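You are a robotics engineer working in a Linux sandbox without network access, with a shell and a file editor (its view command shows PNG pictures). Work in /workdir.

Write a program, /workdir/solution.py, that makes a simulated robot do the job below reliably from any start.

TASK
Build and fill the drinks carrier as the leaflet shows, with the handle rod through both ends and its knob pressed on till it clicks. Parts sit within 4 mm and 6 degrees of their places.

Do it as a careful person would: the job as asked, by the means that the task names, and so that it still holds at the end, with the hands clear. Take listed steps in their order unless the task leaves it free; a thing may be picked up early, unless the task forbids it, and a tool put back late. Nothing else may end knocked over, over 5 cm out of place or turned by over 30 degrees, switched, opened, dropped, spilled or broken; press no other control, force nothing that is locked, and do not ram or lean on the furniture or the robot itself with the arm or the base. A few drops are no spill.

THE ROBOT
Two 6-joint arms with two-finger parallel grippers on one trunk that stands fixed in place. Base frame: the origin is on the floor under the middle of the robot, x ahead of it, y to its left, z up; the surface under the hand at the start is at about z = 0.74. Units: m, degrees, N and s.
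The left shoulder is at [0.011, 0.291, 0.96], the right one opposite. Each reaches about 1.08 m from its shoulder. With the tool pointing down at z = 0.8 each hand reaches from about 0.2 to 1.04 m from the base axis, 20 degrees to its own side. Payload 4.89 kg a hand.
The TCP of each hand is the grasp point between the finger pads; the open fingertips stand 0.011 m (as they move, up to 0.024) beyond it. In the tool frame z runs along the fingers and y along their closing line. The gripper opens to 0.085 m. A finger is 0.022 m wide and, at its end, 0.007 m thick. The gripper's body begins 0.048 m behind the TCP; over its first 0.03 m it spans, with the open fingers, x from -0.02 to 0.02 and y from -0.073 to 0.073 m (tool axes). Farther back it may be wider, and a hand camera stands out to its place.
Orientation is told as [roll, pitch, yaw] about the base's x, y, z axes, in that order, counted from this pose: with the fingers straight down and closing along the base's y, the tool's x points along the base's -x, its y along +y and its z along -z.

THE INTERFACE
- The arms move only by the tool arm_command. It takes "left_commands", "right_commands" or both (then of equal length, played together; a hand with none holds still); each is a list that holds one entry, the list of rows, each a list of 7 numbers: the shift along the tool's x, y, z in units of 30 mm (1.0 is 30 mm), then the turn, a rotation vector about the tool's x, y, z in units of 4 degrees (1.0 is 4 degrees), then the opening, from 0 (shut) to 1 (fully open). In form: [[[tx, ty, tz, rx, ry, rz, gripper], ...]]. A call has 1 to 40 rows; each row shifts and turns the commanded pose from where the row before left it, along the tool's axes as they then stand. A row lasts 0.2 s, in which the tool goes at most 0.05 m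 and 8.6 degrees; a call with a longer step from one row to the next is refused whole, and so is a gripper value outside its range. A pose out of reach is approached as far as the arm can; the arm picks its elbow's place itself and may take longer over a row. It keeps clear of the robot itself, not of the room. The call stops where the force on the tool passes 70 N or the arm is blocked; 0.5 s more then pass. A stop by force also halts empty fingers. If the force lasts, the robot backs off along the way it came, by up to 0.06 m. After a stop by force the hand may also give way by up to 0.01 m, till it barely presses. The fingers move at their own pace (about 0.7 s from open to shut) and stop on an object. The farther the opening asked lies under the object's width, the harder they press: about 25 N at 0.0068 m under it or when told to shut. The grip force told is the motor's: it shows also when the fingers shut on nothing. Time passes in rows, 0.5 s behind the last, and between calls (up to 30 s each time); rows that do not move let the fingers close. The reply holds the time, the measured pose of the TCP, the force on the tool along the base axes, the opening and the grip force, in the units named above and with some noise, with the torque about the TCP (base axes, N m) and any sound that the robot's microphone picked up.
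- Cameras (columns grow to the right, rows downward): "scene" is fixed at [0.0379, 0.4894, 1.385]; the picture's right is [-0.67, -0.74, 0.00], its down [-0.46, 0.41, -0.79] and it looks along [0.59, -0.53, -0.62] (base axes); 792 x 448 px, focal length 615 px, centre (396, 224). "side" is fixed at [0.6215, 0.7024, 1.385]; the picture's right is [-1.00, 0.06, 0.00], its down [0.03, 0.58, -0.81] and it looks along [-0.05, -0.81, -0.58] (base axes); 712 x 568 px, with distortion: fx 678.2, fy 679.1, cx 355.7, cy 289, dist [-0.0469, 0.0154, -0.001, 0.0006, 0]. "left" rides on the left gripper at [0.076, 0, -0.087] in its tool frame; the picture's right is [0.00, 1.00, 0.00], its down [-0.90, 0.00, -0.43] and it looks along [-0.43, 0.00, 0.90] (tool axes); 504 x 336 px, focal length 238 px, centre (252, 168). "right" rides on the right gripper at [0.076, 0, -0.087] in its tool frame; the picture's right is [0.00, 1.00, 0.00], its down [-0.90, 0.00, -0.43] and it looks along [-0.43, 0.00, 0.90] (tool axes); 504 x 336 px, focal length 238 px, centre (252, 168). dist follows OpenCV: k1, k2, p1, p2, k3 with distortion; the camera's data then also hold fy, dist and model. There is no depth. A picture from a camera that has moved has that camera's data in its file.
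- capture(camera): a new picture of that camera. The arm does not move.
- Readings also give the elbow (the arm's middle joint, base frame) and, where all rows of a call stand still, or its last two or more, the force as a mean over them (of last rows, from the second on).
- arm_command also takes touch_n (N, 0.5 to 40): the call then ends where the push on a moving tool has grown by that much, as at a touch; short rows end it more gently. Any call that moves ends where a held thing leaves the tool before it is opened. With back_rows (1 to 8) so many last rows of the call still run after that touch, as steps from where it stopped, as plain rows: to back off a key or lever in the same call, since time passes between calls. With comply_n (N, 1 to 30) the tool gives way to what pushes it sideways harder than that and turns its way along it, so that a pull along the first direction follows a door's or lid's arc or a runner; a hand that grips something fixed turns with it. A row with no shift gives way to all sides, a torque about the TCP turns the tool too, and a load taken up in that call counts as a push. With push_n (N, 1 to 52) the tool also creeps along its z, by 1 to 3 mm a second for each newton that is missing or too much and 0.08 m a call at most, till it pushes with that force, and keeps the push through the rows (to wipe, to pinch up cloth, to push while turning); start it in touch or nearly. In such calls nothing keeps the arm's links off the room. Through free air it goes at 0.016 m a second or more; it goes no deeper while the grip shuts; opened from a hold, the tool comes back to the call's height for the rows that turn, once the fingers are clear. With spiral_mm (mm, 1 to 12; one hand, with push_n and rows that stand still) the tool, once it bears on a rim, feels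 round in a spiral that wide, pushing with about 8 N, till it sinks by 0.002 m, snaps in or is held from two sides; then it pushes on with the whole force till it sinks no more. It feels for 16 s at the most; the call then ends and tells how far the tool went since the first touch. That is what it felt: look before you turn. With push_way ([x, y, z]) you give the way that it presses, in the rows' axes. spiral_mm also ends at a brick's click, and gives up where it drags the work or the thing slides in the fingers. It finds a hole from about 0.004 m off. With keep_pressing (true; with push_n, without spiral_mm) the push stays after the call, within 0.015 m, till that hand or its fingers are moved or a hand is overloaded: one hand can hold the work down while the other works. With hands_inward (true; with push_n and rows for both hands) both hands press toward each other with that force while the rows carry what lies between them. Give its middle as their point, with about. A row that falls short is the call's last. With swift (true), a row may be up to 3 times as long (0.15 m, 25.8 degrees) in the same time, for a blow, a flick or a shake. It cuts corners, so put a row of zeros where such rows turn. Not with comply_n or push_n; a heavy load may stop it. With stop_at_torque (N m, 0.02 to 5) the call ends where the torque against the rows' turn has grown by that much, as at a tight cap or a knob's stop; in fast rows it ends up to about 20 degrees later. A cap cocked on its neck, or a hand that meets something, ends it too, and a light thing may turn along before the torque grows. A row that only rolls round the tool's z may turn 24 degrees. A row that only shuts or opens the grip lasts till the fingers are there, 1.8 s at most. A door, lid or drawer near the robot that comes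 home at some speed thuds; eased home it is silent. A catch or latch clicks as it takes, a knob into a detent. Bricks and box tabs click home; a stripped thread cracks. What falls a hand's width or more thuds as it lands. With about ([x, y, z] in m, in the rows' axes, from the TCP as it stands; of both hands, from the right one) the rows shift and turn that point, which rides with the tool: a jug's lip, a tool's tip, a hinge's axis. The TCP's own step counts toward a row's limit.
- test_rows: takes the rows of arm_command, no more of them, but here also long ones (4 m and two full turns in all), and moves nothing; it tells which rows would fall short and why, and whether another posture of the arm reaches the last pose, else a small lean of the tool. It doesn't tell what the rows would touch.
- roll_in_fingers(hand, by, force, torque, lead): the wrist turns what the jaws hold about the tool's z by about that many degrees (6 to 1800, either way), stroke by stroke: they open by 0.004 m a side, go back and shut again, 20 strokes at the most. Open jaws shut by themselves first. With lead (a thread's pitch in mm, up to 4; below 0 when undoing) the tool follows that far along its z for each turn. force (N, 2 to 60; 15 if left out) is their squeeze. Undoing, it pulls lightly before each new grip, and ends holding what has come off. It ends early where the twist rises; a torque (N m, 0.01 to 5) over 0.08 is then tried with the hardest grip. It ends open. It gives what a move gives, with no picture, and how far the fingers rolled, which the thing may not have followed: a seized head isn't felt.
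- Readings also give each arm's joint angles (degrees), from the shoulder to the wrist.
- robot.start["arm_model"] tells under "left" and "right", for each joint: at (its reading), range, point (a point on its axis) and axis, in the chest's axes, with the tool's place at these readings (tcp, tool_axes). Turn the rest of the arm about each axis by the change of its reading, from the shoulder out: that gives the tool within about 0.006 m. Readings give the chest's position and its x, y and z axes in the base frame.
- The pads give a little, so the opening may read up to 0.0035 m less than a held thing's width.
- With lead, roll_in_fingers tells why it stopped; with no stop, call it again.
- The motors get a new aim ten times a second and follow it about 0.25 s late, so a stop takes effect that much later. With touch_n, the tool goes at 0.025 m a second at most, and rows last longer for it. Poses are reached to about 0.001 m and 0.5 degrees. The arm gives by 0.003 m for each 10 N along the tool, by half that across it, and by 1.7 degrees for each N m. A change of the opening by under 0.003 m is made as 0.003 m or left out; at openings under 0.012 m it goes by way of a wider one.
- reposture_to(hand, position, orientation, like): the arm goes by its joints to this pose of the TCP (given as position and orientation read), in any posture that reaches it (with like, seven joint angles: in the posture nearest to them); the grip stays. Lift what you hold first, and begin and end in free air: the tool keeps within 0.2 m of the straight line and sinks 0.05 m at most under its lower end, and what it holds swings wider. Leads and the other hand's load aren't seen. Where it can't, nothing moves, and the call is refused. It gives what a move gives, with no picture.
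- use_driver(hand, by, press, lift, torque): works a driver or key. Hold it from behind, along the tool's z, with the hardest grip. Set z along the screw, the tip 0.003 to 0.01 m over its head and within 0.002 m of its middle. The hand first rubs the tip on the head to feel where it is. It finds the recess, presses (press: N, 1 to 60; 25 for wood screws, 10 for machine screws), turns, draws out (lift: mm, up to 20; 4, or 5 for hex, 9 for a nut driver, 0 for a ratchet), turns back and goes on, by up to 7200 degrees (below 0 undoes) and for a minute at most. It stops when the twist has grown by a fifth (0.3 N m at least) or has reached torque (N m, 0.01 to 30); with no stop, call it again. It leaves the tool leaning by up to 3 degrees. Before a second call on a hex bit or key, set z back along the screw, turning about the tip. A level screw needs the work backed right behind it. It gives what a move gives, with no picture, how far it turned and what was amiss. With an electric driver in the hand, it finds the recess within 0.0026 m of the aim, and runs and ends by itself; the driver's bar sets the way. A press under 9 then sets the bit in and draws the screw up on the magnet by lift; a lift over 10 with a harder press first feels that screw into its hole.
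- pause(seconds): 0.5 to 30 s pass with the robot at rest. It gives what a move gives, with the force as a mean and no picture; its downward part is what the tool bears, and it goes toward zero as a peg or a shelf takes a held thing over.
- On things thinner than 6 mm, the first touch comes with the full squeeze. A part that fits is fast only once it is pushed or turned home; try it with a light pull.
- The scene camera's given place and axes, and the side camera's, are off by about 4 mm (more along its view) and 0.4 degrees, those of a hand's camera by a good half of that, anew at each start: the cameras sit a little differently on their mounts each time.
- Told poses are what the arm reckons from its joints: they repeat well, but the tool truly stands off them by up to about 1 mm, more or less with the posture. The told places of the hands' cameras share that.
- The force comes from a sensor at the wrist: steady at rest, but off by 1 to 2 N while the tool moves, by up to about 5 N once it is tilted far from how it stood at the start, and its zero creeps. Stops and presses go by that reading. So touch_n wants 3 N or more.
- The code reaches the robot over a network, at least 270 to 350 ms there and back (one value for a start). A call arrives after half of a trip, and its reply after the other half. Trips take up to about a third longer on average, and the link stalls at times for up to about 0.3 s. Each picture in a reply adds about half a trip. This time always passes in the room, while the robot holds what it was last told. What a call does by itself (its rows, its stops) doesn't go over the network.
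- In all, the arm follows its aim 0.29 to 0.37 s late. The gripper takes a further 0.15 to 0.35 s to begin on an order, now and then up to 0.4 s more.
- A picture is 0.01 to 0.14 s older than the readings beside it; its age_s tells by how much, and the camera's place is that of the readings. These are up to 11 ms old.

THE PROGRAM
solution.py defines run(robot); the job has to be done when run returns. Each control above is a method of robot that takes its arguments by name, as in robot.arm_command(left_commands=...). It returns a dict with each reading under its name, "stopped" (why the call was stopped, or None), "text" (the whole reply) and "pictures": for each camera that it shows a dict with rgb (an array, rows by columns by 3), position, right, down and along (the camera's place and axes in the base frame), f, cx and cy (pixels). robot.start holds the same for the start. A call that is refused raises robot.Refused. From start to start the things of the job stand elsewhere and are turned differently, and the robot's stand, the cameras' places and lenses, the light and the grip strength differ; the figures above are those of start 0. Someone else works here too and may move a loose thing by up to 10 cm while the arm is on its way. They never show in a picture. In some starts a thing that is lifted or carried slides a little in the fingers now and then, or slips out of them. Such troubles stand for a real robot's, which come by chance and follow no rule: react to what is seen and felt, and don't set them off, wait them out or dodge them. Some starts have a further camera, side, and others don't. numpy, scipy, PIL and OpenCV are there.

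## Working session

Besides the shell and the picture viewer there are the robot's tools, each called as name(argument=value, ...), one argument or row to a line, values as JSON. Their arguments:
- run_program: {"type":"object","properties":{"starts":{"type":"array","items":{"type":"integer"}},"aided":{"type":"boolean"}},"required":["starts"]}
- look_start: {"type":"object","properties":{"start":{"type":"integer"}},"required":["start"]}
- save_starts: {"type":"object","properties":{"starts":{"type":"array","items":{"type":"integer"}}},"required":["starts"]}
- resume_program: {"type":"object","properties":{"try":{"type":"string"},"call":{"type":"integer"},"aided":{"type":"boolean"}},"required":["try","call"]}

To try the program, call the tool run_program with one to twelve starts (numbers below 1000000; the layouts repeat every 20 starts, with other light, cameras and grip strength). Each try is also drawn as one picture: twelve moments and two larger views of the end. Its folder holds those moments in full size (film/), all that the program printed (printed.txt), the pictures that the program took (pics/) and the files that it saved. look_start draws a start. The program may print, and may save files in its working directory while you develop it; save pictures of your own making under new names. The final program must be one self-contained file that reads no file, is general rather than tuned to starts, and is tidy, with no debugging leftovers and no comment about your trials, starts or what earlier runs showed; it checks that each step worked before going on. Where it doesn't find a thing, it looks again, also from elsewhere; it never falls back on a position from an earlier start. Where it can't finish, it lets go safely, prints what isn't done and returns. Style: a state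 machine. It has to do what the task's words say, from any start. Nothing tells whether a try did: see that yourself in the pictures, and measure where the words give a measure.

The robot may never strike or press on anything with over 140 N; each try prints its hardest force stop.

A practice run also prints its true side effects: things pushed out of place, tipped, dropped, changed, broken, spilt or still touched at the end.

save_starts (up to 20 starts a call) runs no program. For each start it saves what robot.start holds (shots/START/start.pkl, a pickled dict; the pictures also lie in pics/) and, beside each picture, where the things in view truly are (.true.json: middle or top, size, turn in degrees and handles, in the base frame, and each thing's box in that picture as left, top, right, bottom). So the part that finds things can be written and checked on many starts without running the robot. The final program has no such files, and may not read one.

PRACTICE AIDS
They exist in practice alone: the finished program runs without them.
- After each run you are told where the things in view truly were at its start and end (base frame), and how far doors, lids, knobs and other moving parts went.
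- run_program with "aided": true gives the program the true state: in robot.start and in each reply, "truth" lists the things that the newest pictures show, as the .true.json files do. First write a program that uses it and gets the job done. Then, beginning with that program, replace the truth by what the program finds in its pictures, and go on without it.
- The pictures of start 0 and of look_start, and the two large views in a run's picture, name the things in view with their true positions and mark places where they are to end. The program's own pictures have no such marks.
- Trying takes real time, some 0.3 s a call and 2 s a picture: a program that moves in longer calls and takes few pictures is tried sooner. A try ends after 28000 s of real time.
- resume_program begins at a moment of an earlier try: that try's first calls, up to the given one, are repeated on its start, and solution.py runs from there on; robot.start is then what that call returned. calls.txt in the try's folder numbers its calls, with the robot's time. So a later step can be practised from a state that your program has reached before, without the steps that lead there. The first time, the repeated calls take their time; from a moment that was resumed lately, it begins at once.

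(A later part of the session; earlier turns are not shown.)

View /workdir/tmp/scenes0.jpg

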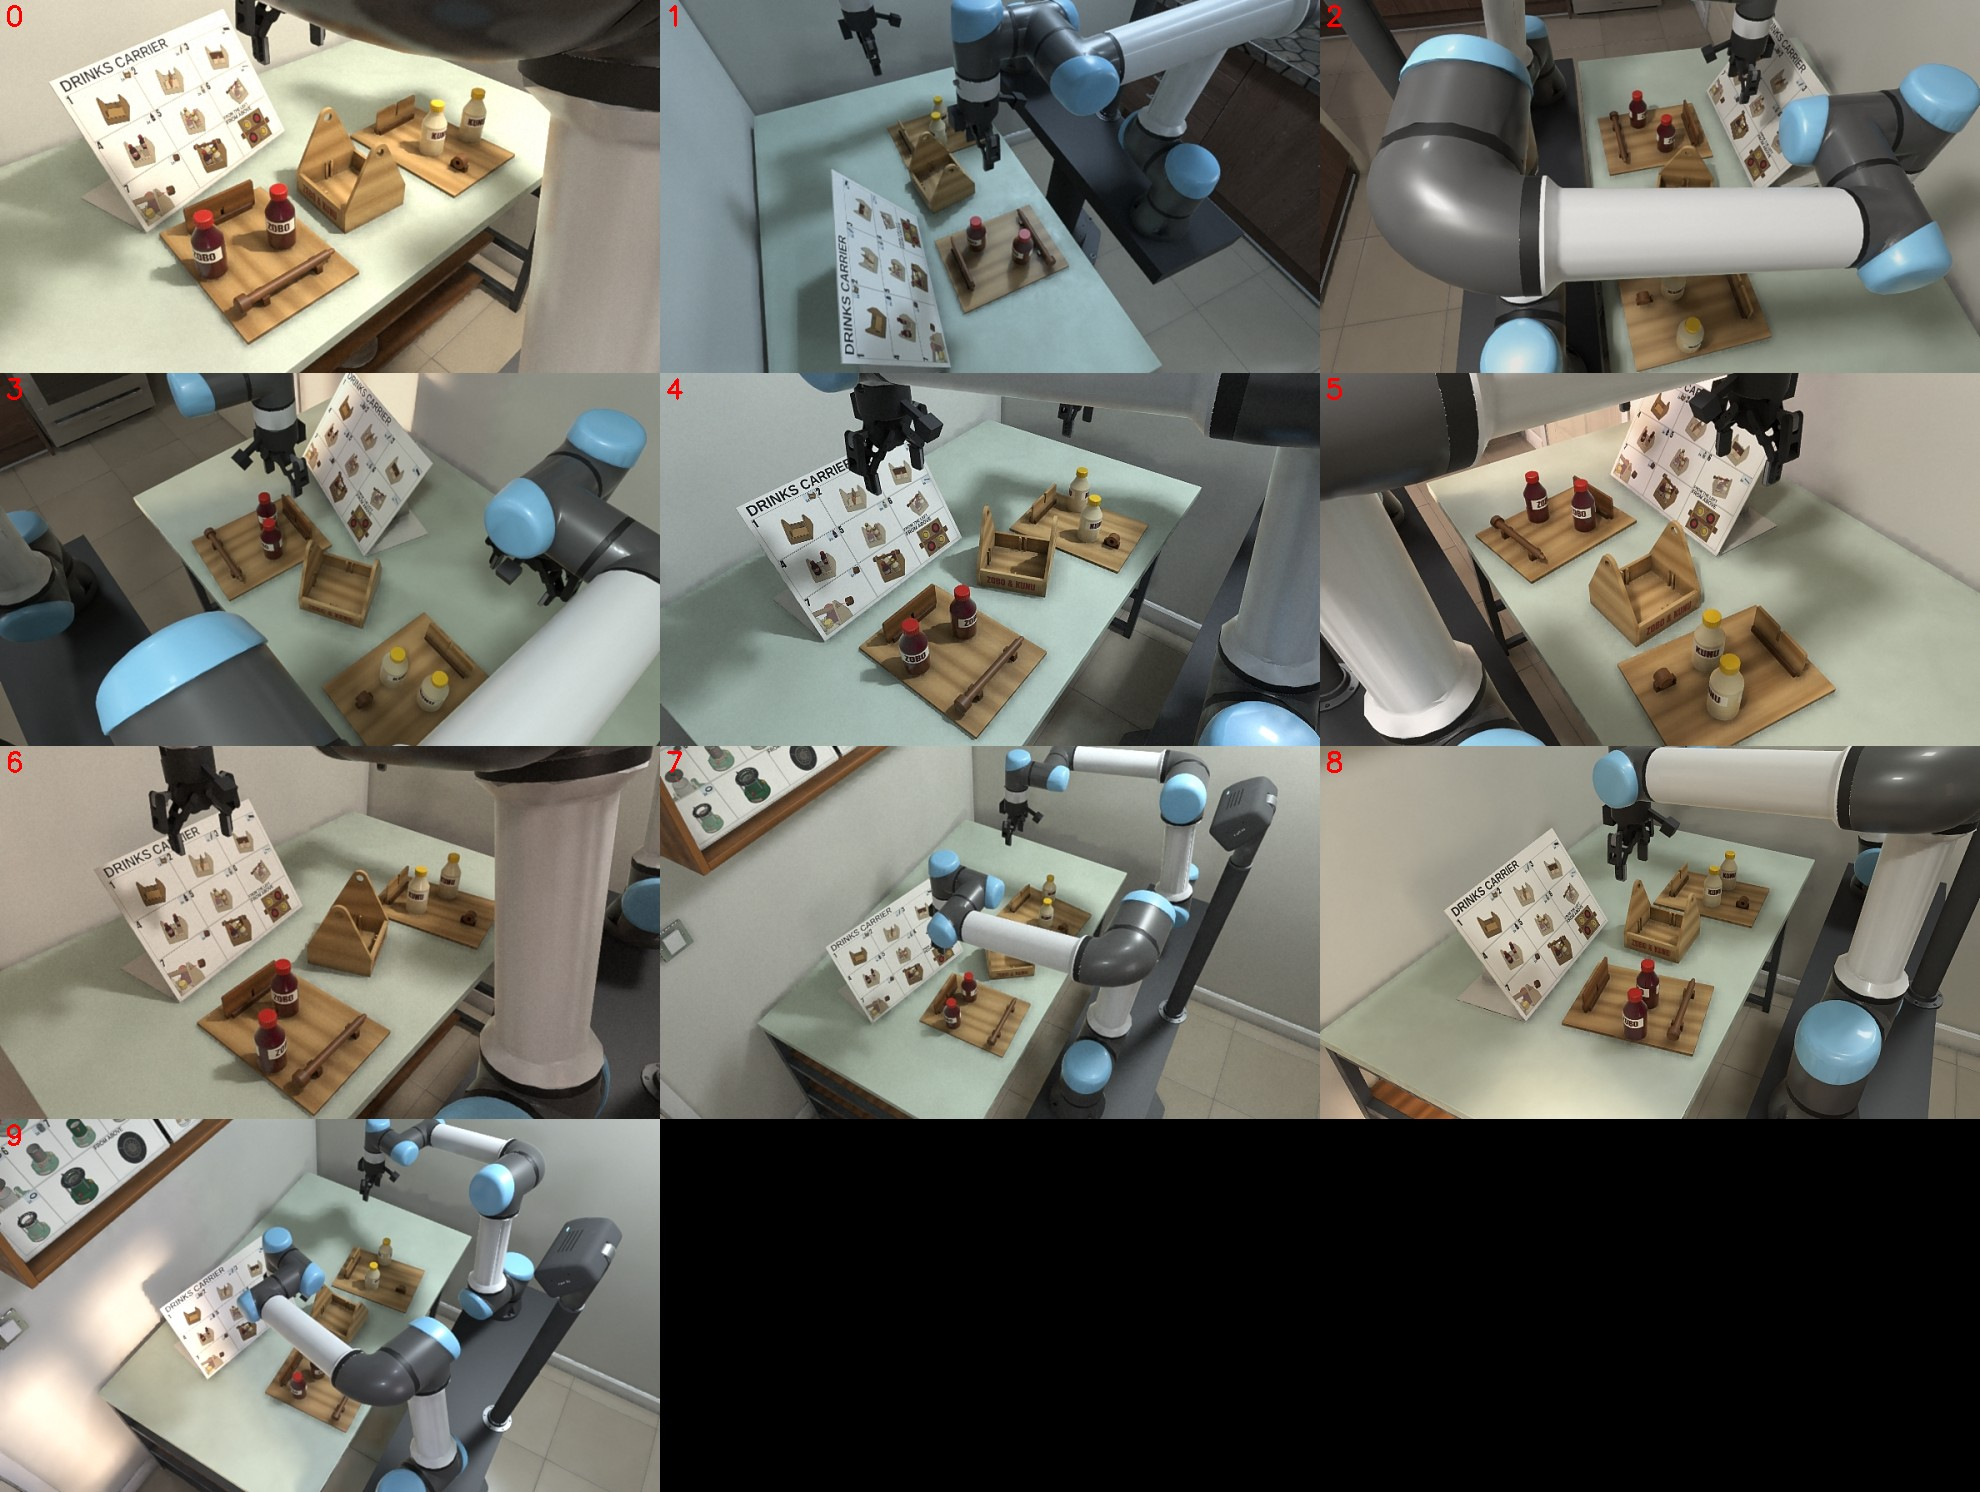

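View /workdir/tmp/scenes1.jpg

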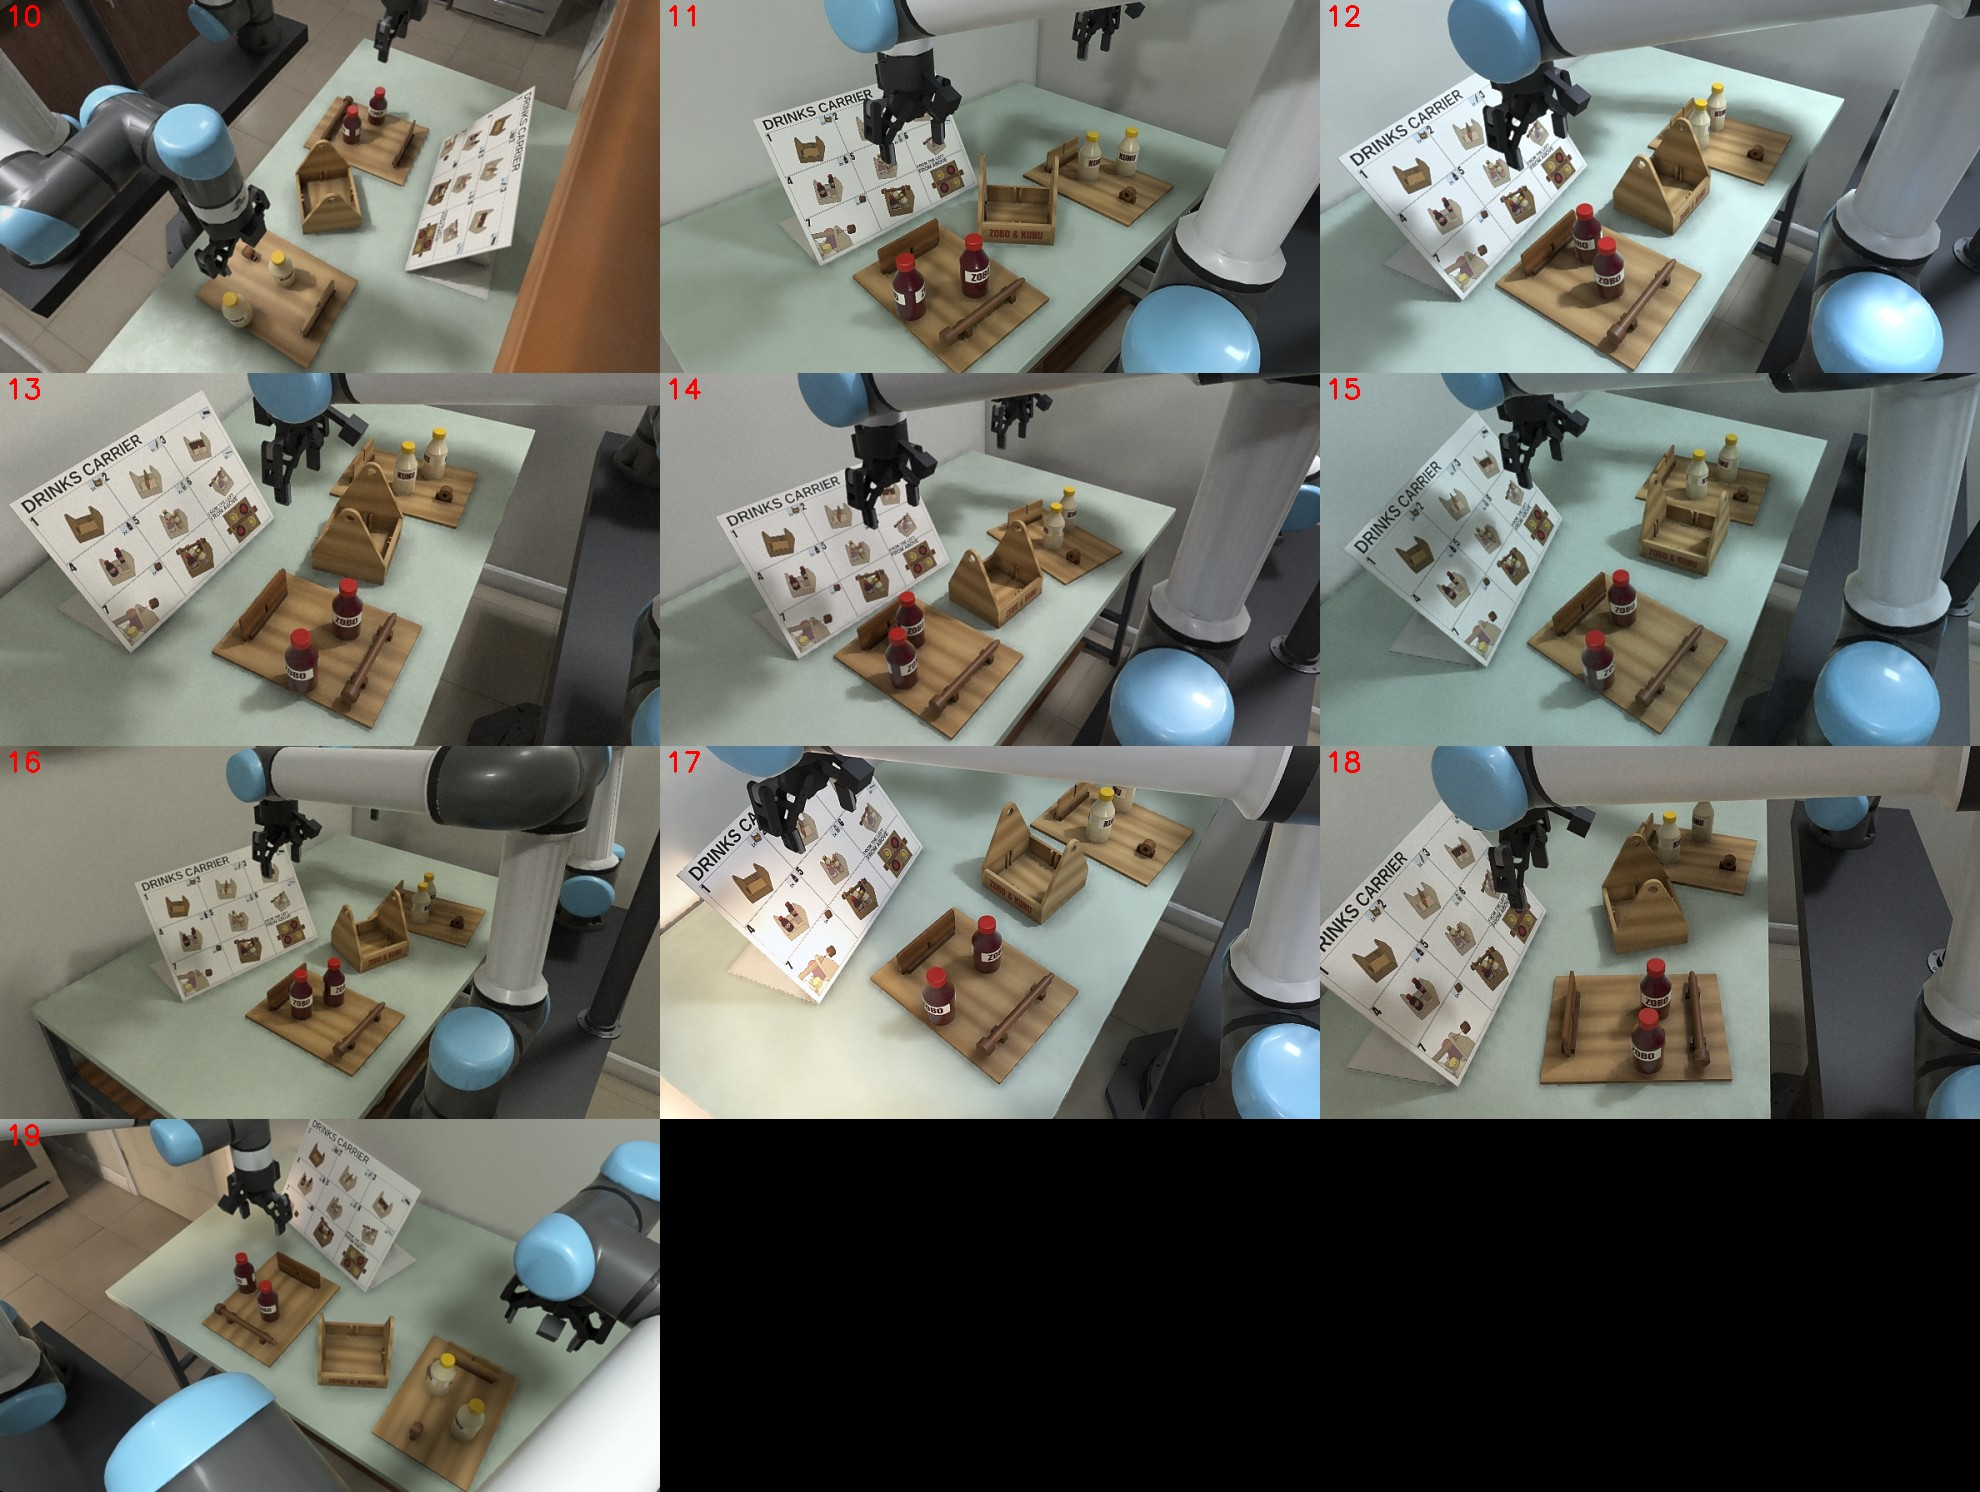

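View /workdir/tmp/leaf0.png

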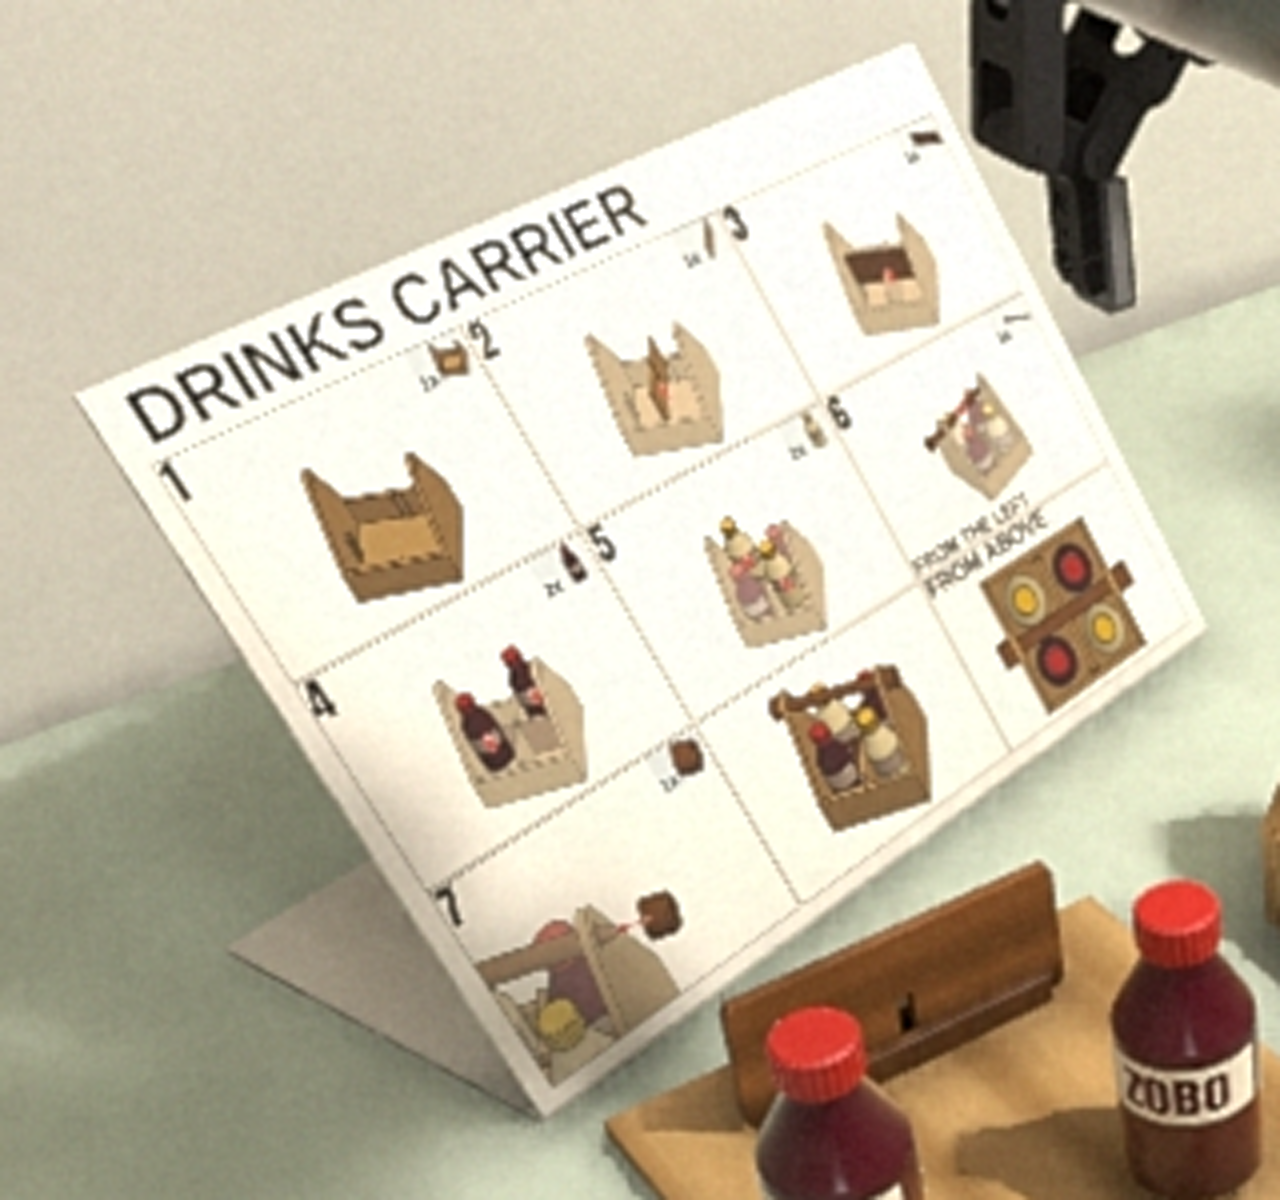

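```bash
mkdir -p /workdir/dev && cd /workdir && cat > dev/lib0.py <<'EOF'
import numpy as np, pickle, time
from scipy.spatial.transform import Rotation as Rot
R0 = np.diag([-1., 1., -1.])
def rpy(r, p, y): return Rot.from_euler('xyz', [r, p, y], degrees=True).as_matrix() @ R0
CAM_P = np.array([0.076, 0, -0.087])
CAM_A = np.array([-0.43, 0, 0.9028])
class Dev:
    def __init__(s, robot):
        s.robot = robot; s.last = dict(robot.start); s.grip = {'left': 1., 'right': 1.}; s.shots = []
    def pose(s, h): return np.array(s.last[h + '_position']), rpy(*s.last[h + '_orientation'])
    def rows(s, h, pts, step=0.04, turn=7.):
        p, R = s.pose(h); out = []
        for q, Q in pts:
            q = np.array(q, float); Q = R if Q is None else Q
            rv = Rot.from_matrix(R.T @ Q).as_rotvec()
            n = int(max(1, np.ceil(np.linalg.norm(q - p) / step), np.ceil(np.degrees(np.linalg.norm(rv)) / turn)))
            d = (q - p) / n
            for i in range(n):
                out.append([*(R.T @ d / 0.03), *(np.degrees(rv / n) / 4), s.grip[h]])
                R = R @ Rot.from_rotvec(rv / n).as_matrix()
            p = q
        return [[float(v) for v in r] for r in out]
    def send(s, h, rows, **kw):
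        for i in range(0, len(rows), 40):
            r = s.robot.arm_command(**{h + '_commands': [rows[i:i + 40]]}, **kw); s.last.update(r)
            if r['stopped']: print('STOP', r['stopped']); break
        return r
    def go(s, h, *pts, step=0.04, turn=7., hold=1, **kw):
        return s.send(h, s.rows(h, pts, step, turn) + [[0.] * 6 + [s.grip[h]]] * hold, **kw)
    def setgrip(s, h, g):
        s.grip[h] = g; return s.send(h, [[0.] * 6 + [g]] * 2)
    def snap(s, cam, tag=''):
        r = s.robot.capture(camera=cam); s.last.update(r)
        s.shots.append(dict(tag=tag, cam=cam, reply=r)); return r
    def look(s, h, target, dist, R, tag=''):
        p = np.array(target) - R @ CAM_A * dist - R @ CAM_P
        r = s.go(h, (p, R)); print(tag, h, np.round(p, 4), s.last[h + '_position'], s.last[h + '_orientation'], s.last[h + '_joint angles'])
        return s.snap(h, tag)
    def save(s, name='shots.pkl'): pickle.dump(s.shots, open(name, 'wb'))
EOF
cat dev/lib0.py > solution.py; cat >> solution.py <<'EOF'
def run(robot):
    d = Dev(robot)
    print(robot.start.keys()); print(robot.start['truth'])
    T = {t['name']: t for t in robot.start['truth']}
    L = T['carrier leaflet']; c = np.array(L['centre']); ya = L['yaw'] + 90
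    Rz = Rot.from_euler('z', ya, degrees=True).as_matrix()
    r = d.go('right', ([0.5, -0.45, 1.1], None)); print(r['text']); print(r.keys(), r['pictures'].keys())
    R = rpy(0, -35, ya)
    for v in (0.07, -0.015, -0.09):
        for u in (0.13, 0, -0.13):
            t = c + Rz @ np.array([-0.03 + v * 0.45, u, v * 0.89])
            d.look('left', t, 0.16 if v > 0 else 0.15, rpy(0, -35 if v > -0.05 else -15, ya), f'leaf')
    print(d.snap('scene')['text'])
    d.go('left', ([0.5, 0.25, 1.05], rpy(0, 0, 0)))
    C = np.array(T['drinks carrier']['centre']); cy = T['drinks carrier']['yaw']
    for yaw in (0, 45, 90, -45, -90):
        d.look('left', C + [0, 0, -0.02], 0.24, rpy(0, 0, yaw), 'carrier')
    d.look('left', C + [0, 0, -0.02], 0.21, rpy(0, 25, -90), 'carrier top')
    d.look('left', C + [0, 0, -0.02], 0.21, rpy(0, 25, 0), 'carrier top')
    d.go('left', ([0.45, 0.25, 1.05], rpy(0, 0, 0)))
    d.look('left', T['handle rod']['centre'], 0.2, rpy(0, 10, 0), 'rod')
    d.look('left', T['handle rod']['centre'], 0.2, rpy(0, 0, 180 - 40), 'rod') if 0 else None
    d.go('left', ([0.5, 0.25, 1.0], rpy(0, 0, 0)))
    d.look('left', T['long divider']['centre'], 0.2, rpy(0, 0, 0), 'long')
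    d.go('left', ([0.5, 0.35, 1.1], rpy(0, 0, 0)))
    d.look('right', T['short divider']['centre'], 0.2, rpy(0, 0, 0), 'short')
    d.go('right', ([0.45, -0.25, 1.0], rpy(0, 0, 0)))
    d.look('right', T['end knob']['centre'], 0.2, rpy(0, 0, 0), 'knob')
    d.look('right', T['end knob']['centre'], 0.2, rpy(0, 0, -90), 'knob')
    d.save()
EOF
```

```text
(no output)
```

run_program(
  starts=[8],
  aided=true,
)

```text
start 8: the program ran to its end; ended at 79 s after 49 calls; force stops 0; side effects: none; picture: runs/002_start8/film.png
truly, at the start (base frame, m): drinks carrier middle [0.544, 0.008, 0.824], turned 0.0 degrees; short divider middle [0.611, -0.247, 0.779], turned -87.0 degrees; long divider middle [0.588, 0.277, 0.779], turned -81.0 degrees; zobo bottle middle [0.447, 0.344, 0.81], turned 177.0 degrees; zobo bottle middle [0.466, 0.25, 0.81], turned -37.0 degrees; kunu bottle middle [0.487, -0.206, 0.81], turned -140.0 degrees; kunu bottle middle [0.478, -0.315, 0.81], turned 29.0 degrees; handle rod middle [0.38, 0.243, 0.771], turned 9.0 degrees; end knob middle [0.397, -0.229, 0.771], turned 4.0 degrees; handle board middle [0.48, 0.259, 0.754], turned -81.0 degrees; knob board middle [0.501, -0.254, 0.753], turned -87.0 degrees; carrier leaflet middle [0.798, 0.219, 0.873], turned -85.0 degrees
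truly, at the end (base frame, m): drinks carrier middle [0.544, 0.008, 0.824], turned 0.0 degrees; short divider middle [0.611, -0.247, 0.779], turned -87.0 degrees; long divider middle [0.588, 0.277, 0.779], turned -81.0 degrees; zobo bottle middle [0.447, 0.344, 0.81], turned 177.0 degrees; zobo bottle middle [0.466, 0.25, 0.81], turned -37.0 degrees; kunu bottle middle [0.487, -0.206, 0.81], turned -140.0 degrees; kunu bottle middle [0.478, -0.315, 0.81], turned 29.0 degrees; handle rod middle [0.38, 0.243, 0.771], turned 9.0 degrees; end knob middle [0.397, -0.229, 0.771], turned 4.0 degrees; knob board middle [0.501, -0.254, 0.753], turned -87.0 degrees; handle board middle [0.48, 0.259, 0.754], turned -81.0 degrees; carrier leaflet middle [0.798, 0.219, 0.873], turned -85.0 degrees
.1, -34.9, 4.9] [-5.0, 21.1, 0.0, 104.6, 160.6, 90.1, -0.1]
leaf left [0.7725 0.2168 0.9865] [0.773, 0.2159, 0.9874] [-0.2, -35.0, 5.2] [8.0, 26.1, 0.0, 96.7, 157.2, 97.4, 10.9]
leaf left [0.7839 0.0873 0.9865] [0.7833, 0.0877, 0.9862] [-0.2, -35.1, 5.3] [19.1, 33.5, 0.0, 84.4, 150.6, 103.5, 20.3]
leaf left [0.7318 0.3437 0.9059] [0.7331, 0.3438, 0.9067] [0.2, -35.1, 4.8] [-4.9, 25.8, 0.0, 113.0, 173.9, 90.1, -0.1]
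leaf left [0.7431 0.2142 0.9059] [0.7425, 0.2142, 0.9058] [0.2, -35.1, 4.8] [8.6, 30.2, 0.0, 105.4, 169.8, 97.9, 11.1]
leaf left [0.7544 0.0847 0.9059] [0.7551, 0.0846, 0.9059] [0.2, -34.6, 4.9] [20.2, 36.9, 0.0, 92.3, 161.1, 104.1, 21.1]
leaf left [0.715  0.3422 0.8426] [0.715, 0.3419, 0.8422] [-0.1, -15.2, 4.8] [-5.0, 29.7, 0.0, 105.7, 150.7, 89.9, -0.2]
leaf left [0.7263 0.2127 0.8426] [0.727, 0.2131, 0.8423] [0.1, -15.1, 5.4] [7.4, 34.0, 0.0, 97.8, 146.6, 93.4, 12.3]
leaf left [0.7377 0.0832 0.8426] [0.7368, 0.0832, 0.8433] [-0.1, -14.7, 5.0] [18.0, 40.5, 0.0, 85.3, 139.4, 95.6, 22.3]
taken
carrier left [0.5168 0.008  0.9337] [0.5157, 0.0072, 0.9342] [-0.1, 0.2, -0.4] [29.5, 21.0, 0.0, 96.4, 117.2, 89.9, 29.1]
carrier left [ 0.5248 -0.0112  0.9337] [0.5248, -0.0114, 0.9335] [0.0, 0.1, 45.0] [30.6, 23.4, 0.0, 93.0, 116.4, 89.9, 75.6]
carrier left [ 0.544  -0.0192  0.9337] [0.5442, -0.019, 0.9334] [0.0, -0.1, 90.0] [30.4, 25.9, 0.0, 89.3, 115.1, 90.1, 120.4]
carrier left [0.5248 0.0272 0.9337] [0.5251, 0.0273, 0.9336] [-0.1, -0.3, -44.7] [27.4, 20.1, 0.0, 97.9, 118.3, 89.8, -17.3]
carrier left [0.544  0.0352 0.9337] [0.5439, 0.0354, 0.9337] [0.1, 0.0, -90.1] [26.0, 21.4, 0.0, 96.0, 117.5, 90.0, -64.2]
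carrier top left [ 0.544  -0.0224  0.903 ] [0.544, -0.0225, 0.9027] [0.1, 25.1, -90.0] [37.8, 37.3, 0.0, 75.0, 96.3, 109.6, -49.4]
carrier top left [0.5744 0.008  0.903 ] [0.5742, 0.0081, 0.9027] [-0.1, 25.2, 0.0] [23.3, 39.0, 0.0, 70.2, 85.9, 80.2, 21.3]
rod left [0.3864 0.243  0.8649] [0.3865, 0.2433, 0.8652] [0.1, 10.0, -0.1] [6.5, -0.2, 0.0, 132.6, 122.4, 89.0, 6.3]
long left [0.578  0.277  0.8726] [0.5786, 0.2768, 0.8723] [0.1, -0.1, -0.2] [1.0, 16.6, 0.0, 113.6, 130.3, 90.1, 0.9]
short right [ 0.601  -0.247   0.8726] [0.6012, -0.248, 0.8722] [0.0, 0.1, 0.1] [4.0, 20.1, 0.0, 108.5, 128.5, 90.0, 3.9]
knob right [ 0.387  -0.229   0.8646] [0.3863, -0.229, 0.865] [0.0, 0.1, 0.1] [9.6, -3.1, 0.0, 138.1, 134.9, 90.0, 9.5]
knob right [ 0.397  -0.219   0.8646] [0.3977, -0.2186, 0.8651] [0.4, -0.3, -90.2] [11.2, -0.9, 0.0, 136.2, 135.6, 90.4, 101.3]
```

```bash
cd /workdir; ls runs/002_start8 runs/002_start8/pics runs/002_start8/film | head -120 | tr '\n' ' '; head -c 5000 runs/002_start8/printed.txt | tail -c 2500; head -20 runs/002_start8/calls.txt
```

```text
runs/002_start8: calls.txt film film.png pics printed.txt shots.pkl solution.py  runs/002_start8/film: 00_0s.png 01_5s.png 02_15s.png 03_21s.png 04_26s.png 05_33s.png 06_39s.png 07_50s.png 08_57s.png 09_64s.png 10_79s.png 11_79s.png  runs/002_start8/pics: 000_left.json 000_left.png 000_right.json 000_right.png 000_scene.json 000_scene.png 000_side.json 000_side.png 004_left.json 004_left.png 006_left.json 006_left.png 008_left.json 008_left.png 011_left.json 011_left.png 014_left.json 014_left.png 016_left.json 016_left.png 019_left.json 019_left.png 021_left.json 021_left.png 023_left.json 023_left.png 025_scene.json 025_scene.png 029_left.json 029_left.png 031_left.json 031_left.png 034_left.json 034_left.png 037_left.json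 037_left.png 039_left.json 039_left.png 042_left.json 042_left.png 044_left.json 044_left.png 048_left.json 048_left.png 052_left.json 052_left.png 056_right.json 056_right.png 059_right.json 059_right.png 062_right.json 062_right.png ght_ft_force: [0.0, 0.5, -0.6]
right_wrist_torque: [-0.06, 0.02, 0.01]
right_finger_gap: 0.0853
right_gripper_force: 0.1
right_joint angles: [-21.7, -9.6, 0.0, 105.0, 95.3, 89.9, -21.8]
right_elbow: [-0.003, -0.387, 1.3791]
right joints allow a turn about the tool's z of: [190.0, -150.0]
chest position: [0.0001, 0.0001, 0.96]
chest axes: [[1.0, -0.0001, 0.0], [0.0001, 1.0, 0.0], [0.0, 0.0, 1.0]]
dict_keys(['stopped', 'text', 'time', 'left_position', 'left_orientation', 'left_ft_force', 'left_wrist_torque', 'left_finger_gap', 'left_gripper_force', 'left_joint angles', 'left_elbow', 'right_position', 'right_orientation', 'right_ft_force', 'right_wrist_torque', 'right_finger_gap', 'right_gripper_force', 'right_joint angles', 'right_elbow', "right joints allow a turn about the tool's z of", 'chest position', 'chest axes', 'truth', 'pictures']) dict_keys([])
leaf left [0.7612 0.3463 0.9865] [0.7609, 0.347, 0.9861] [0.1, -34.9, 4.9] [-5.0, 21.1, 0.0, 104.6, 160.6, 90.1, -0.1]
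leaf left [0.7725 0.2168 0.9865] [0.773, 0.2159, 0.9874] [-0.2, -35.0, 5.2] [8.0, 26.1, 0.0, 96.7, 157.2, 97.4, 10.9]
leaf left [0.7839 0.0873 0.9865] [0.7833, 0.0877, 0.9862] [-0.2, -35.1, 5.3] [19.1, 33.5, 0.0, 84.4, 150.6, 103.5, 20.3]
leaf left [0.7318 0.3437 0.9059] [0.7331, 0.3438, 0.9067] [0.2, -35.1, 4.8] [-4.9, 25.8, 0.0, 113.0, 173.9, 90.1, -0.1]
leaf left [0.7431 0.2142 0.9059] [0.7425, 0.2142, 0.9058] [0.2, -35.1, 4.8] [8.6, 30.2, 0.0, 105.4, 169.8, 97.9, 11.1]
leaf left [0.7544 0.0847 0.9059] [0.7551, 0.0846, 0.9059] [0.2, -34.6, 4.9] [20.2, 36.9, 0.0, 92.3, 161.1, 104.1, 21.1]
leaf left [0.715  0.3422 0.8426] [0.715, 0.3419, 0.8422] [-0.1, -15.2, 4.8] [-5.0, 29.7, 0.0, 105.7, 150.7, 89.9, -0.2]
leaf left [0.7263 0.2127 0.8426] [0.727, 0.2131, 0.8423] [0.1, -15.1, 5.4] [7.4, 34.0, 0.0, 97.8, 146.6, 93.4, 12.3]
leaf left [0.7377 0.0832 0.8426] [0.7368, 0.0832, 0.8433] [-0.1, -14.7, 5.0] [18.0, 40.5, 0.0, 85.3, 139.4, 95.6, 22.3]
taken
carrier left [0.5168 0.008  0.9337] [0.5157, 0.0072, 0.9342] [-0.1, 0.2, -0.4] [29.5, 21.0, 0.0, 96.4, 117.2, 89.9, 29.1]
carrier left [ 0.5248 -0.0112  0.9337] [0.5248, -0.0114, 0.9335] [0.0, 0.1, 45.0] [30.6, 23.4, 0.0, 93.0, 116.4, 89.9, 75.6]
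carrier left [ 0.544  -0.0192  0.9337] [0.5442, -0.019, 0.9334] [0.0, -0.1, 90.0] [30.4, 25.9, 0.0, 89.3, 115.1, 90.1, 120.4]
carrier left [0.5248 0.0272 0.9337] [0.5251, 0.0273, 0.9336] [-0.1, -0.3, -44.7] [27.4, 20.1, 0.0, 97.9, 118.3, 89.8, -17.3]
carrier left [0.544  0.0352 0.9337] [0.5439, 0.0354, 0.91 2.2 s arm_command
2 5.0 s arm_command
3 5.3 s capture
4 7.5 s arm_command
5 7.8 s capture
6 9.9 s arm_command
7 10.3 s capture
8 13.0 s arm_command
9 13.4 s capture
10 15.5 s arm_command
11 15.8 s capture
12 17.9 s arm_command
13 18.3 s capture
14 21.1 s arm_command
15 21.5 s capture
16 23.6 s arm_command
17 24.0 s capture
18 26.1 s arm_command
19 26.4 s capture
20 26.9 s capture
```

```bash
cd /workdir; cat > dev/mont.py <<'EOF'
import cv2, numpy as np, pickle, sys
def mont(ims, cols, out, scale=1.0, labels=None):
    ims=[cv2.resize(i,None,fx=scale,fy=scale,interpolation=cv2.INTER_CUBIC if scale>1 else cv2.INTER_AREA) for i in ims]
    H=max(i.shape[0] for i in ims); W=max(i.shape[1] for i in ims)
    rows=(len(ims)+cols-1)//cols
    o=np.zeros((rows*H,cols*W,3),np.uint8)
    for k,i in enumerate(ims):
        i=np.ascontiguousarray(i)
        if labels: cv2.putText(i,str(labels[k]),(4,16),0,0.5,(255,0,255),1,cv2.LINE_AA)
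        o[k//cols*H:k//cols*H+i.shape[0],k%cols*W:k%cols*W+i.shape[1]]=i
    cv2.imwrite(out,o[...,::-1],[1,92] if out.endswith('jpg') else [])
def load(run):
    S=pickle.load(open(f'/workdir/runs/{run}/shots.pkl','rb'))
    return S
def pic(s): return s['reply']['pictures'][s['cam']]
EOF
python3 -c "
import sys; sys.path.insert(0,'dev')
from mont import *
S=load('002_start8')
ims=[pic(s)['rgb'][::-1,::-1] for s in S[:9]]
mont(ims,3,'tmp/a.jpg',1.3)
ims=[pic(s)['rgb'] for s in S[10:17]]
mont(ims,3,'tmp/b.jpg',1.3)
ims=[pic(s)['rgb'] for s in S[17:]]
mont(ims,3,'tmp/c.jpg',1.3)
print(S[3]['reply'].keys()); print({k:v for k,v in pic(S[3]).items() if k!='rgb'})
"
```

```text
dict_keys(['stopped', 'text', 'taken', 'truth', 'pictures'])
{'position': array([0.621 , 0.3341, 0.9348]), 'right': array([-8.580e-02,  9.963e-01,  8.000e-04]), 'down': array([0.4888, 0.0415, 0.8714]), 'along': array([ 0.8681,  0.0751, -0.4906]), 'f': 238.0, 'cx': 252.0, 'cy': 168.0, 'age_s': 0.039}
```

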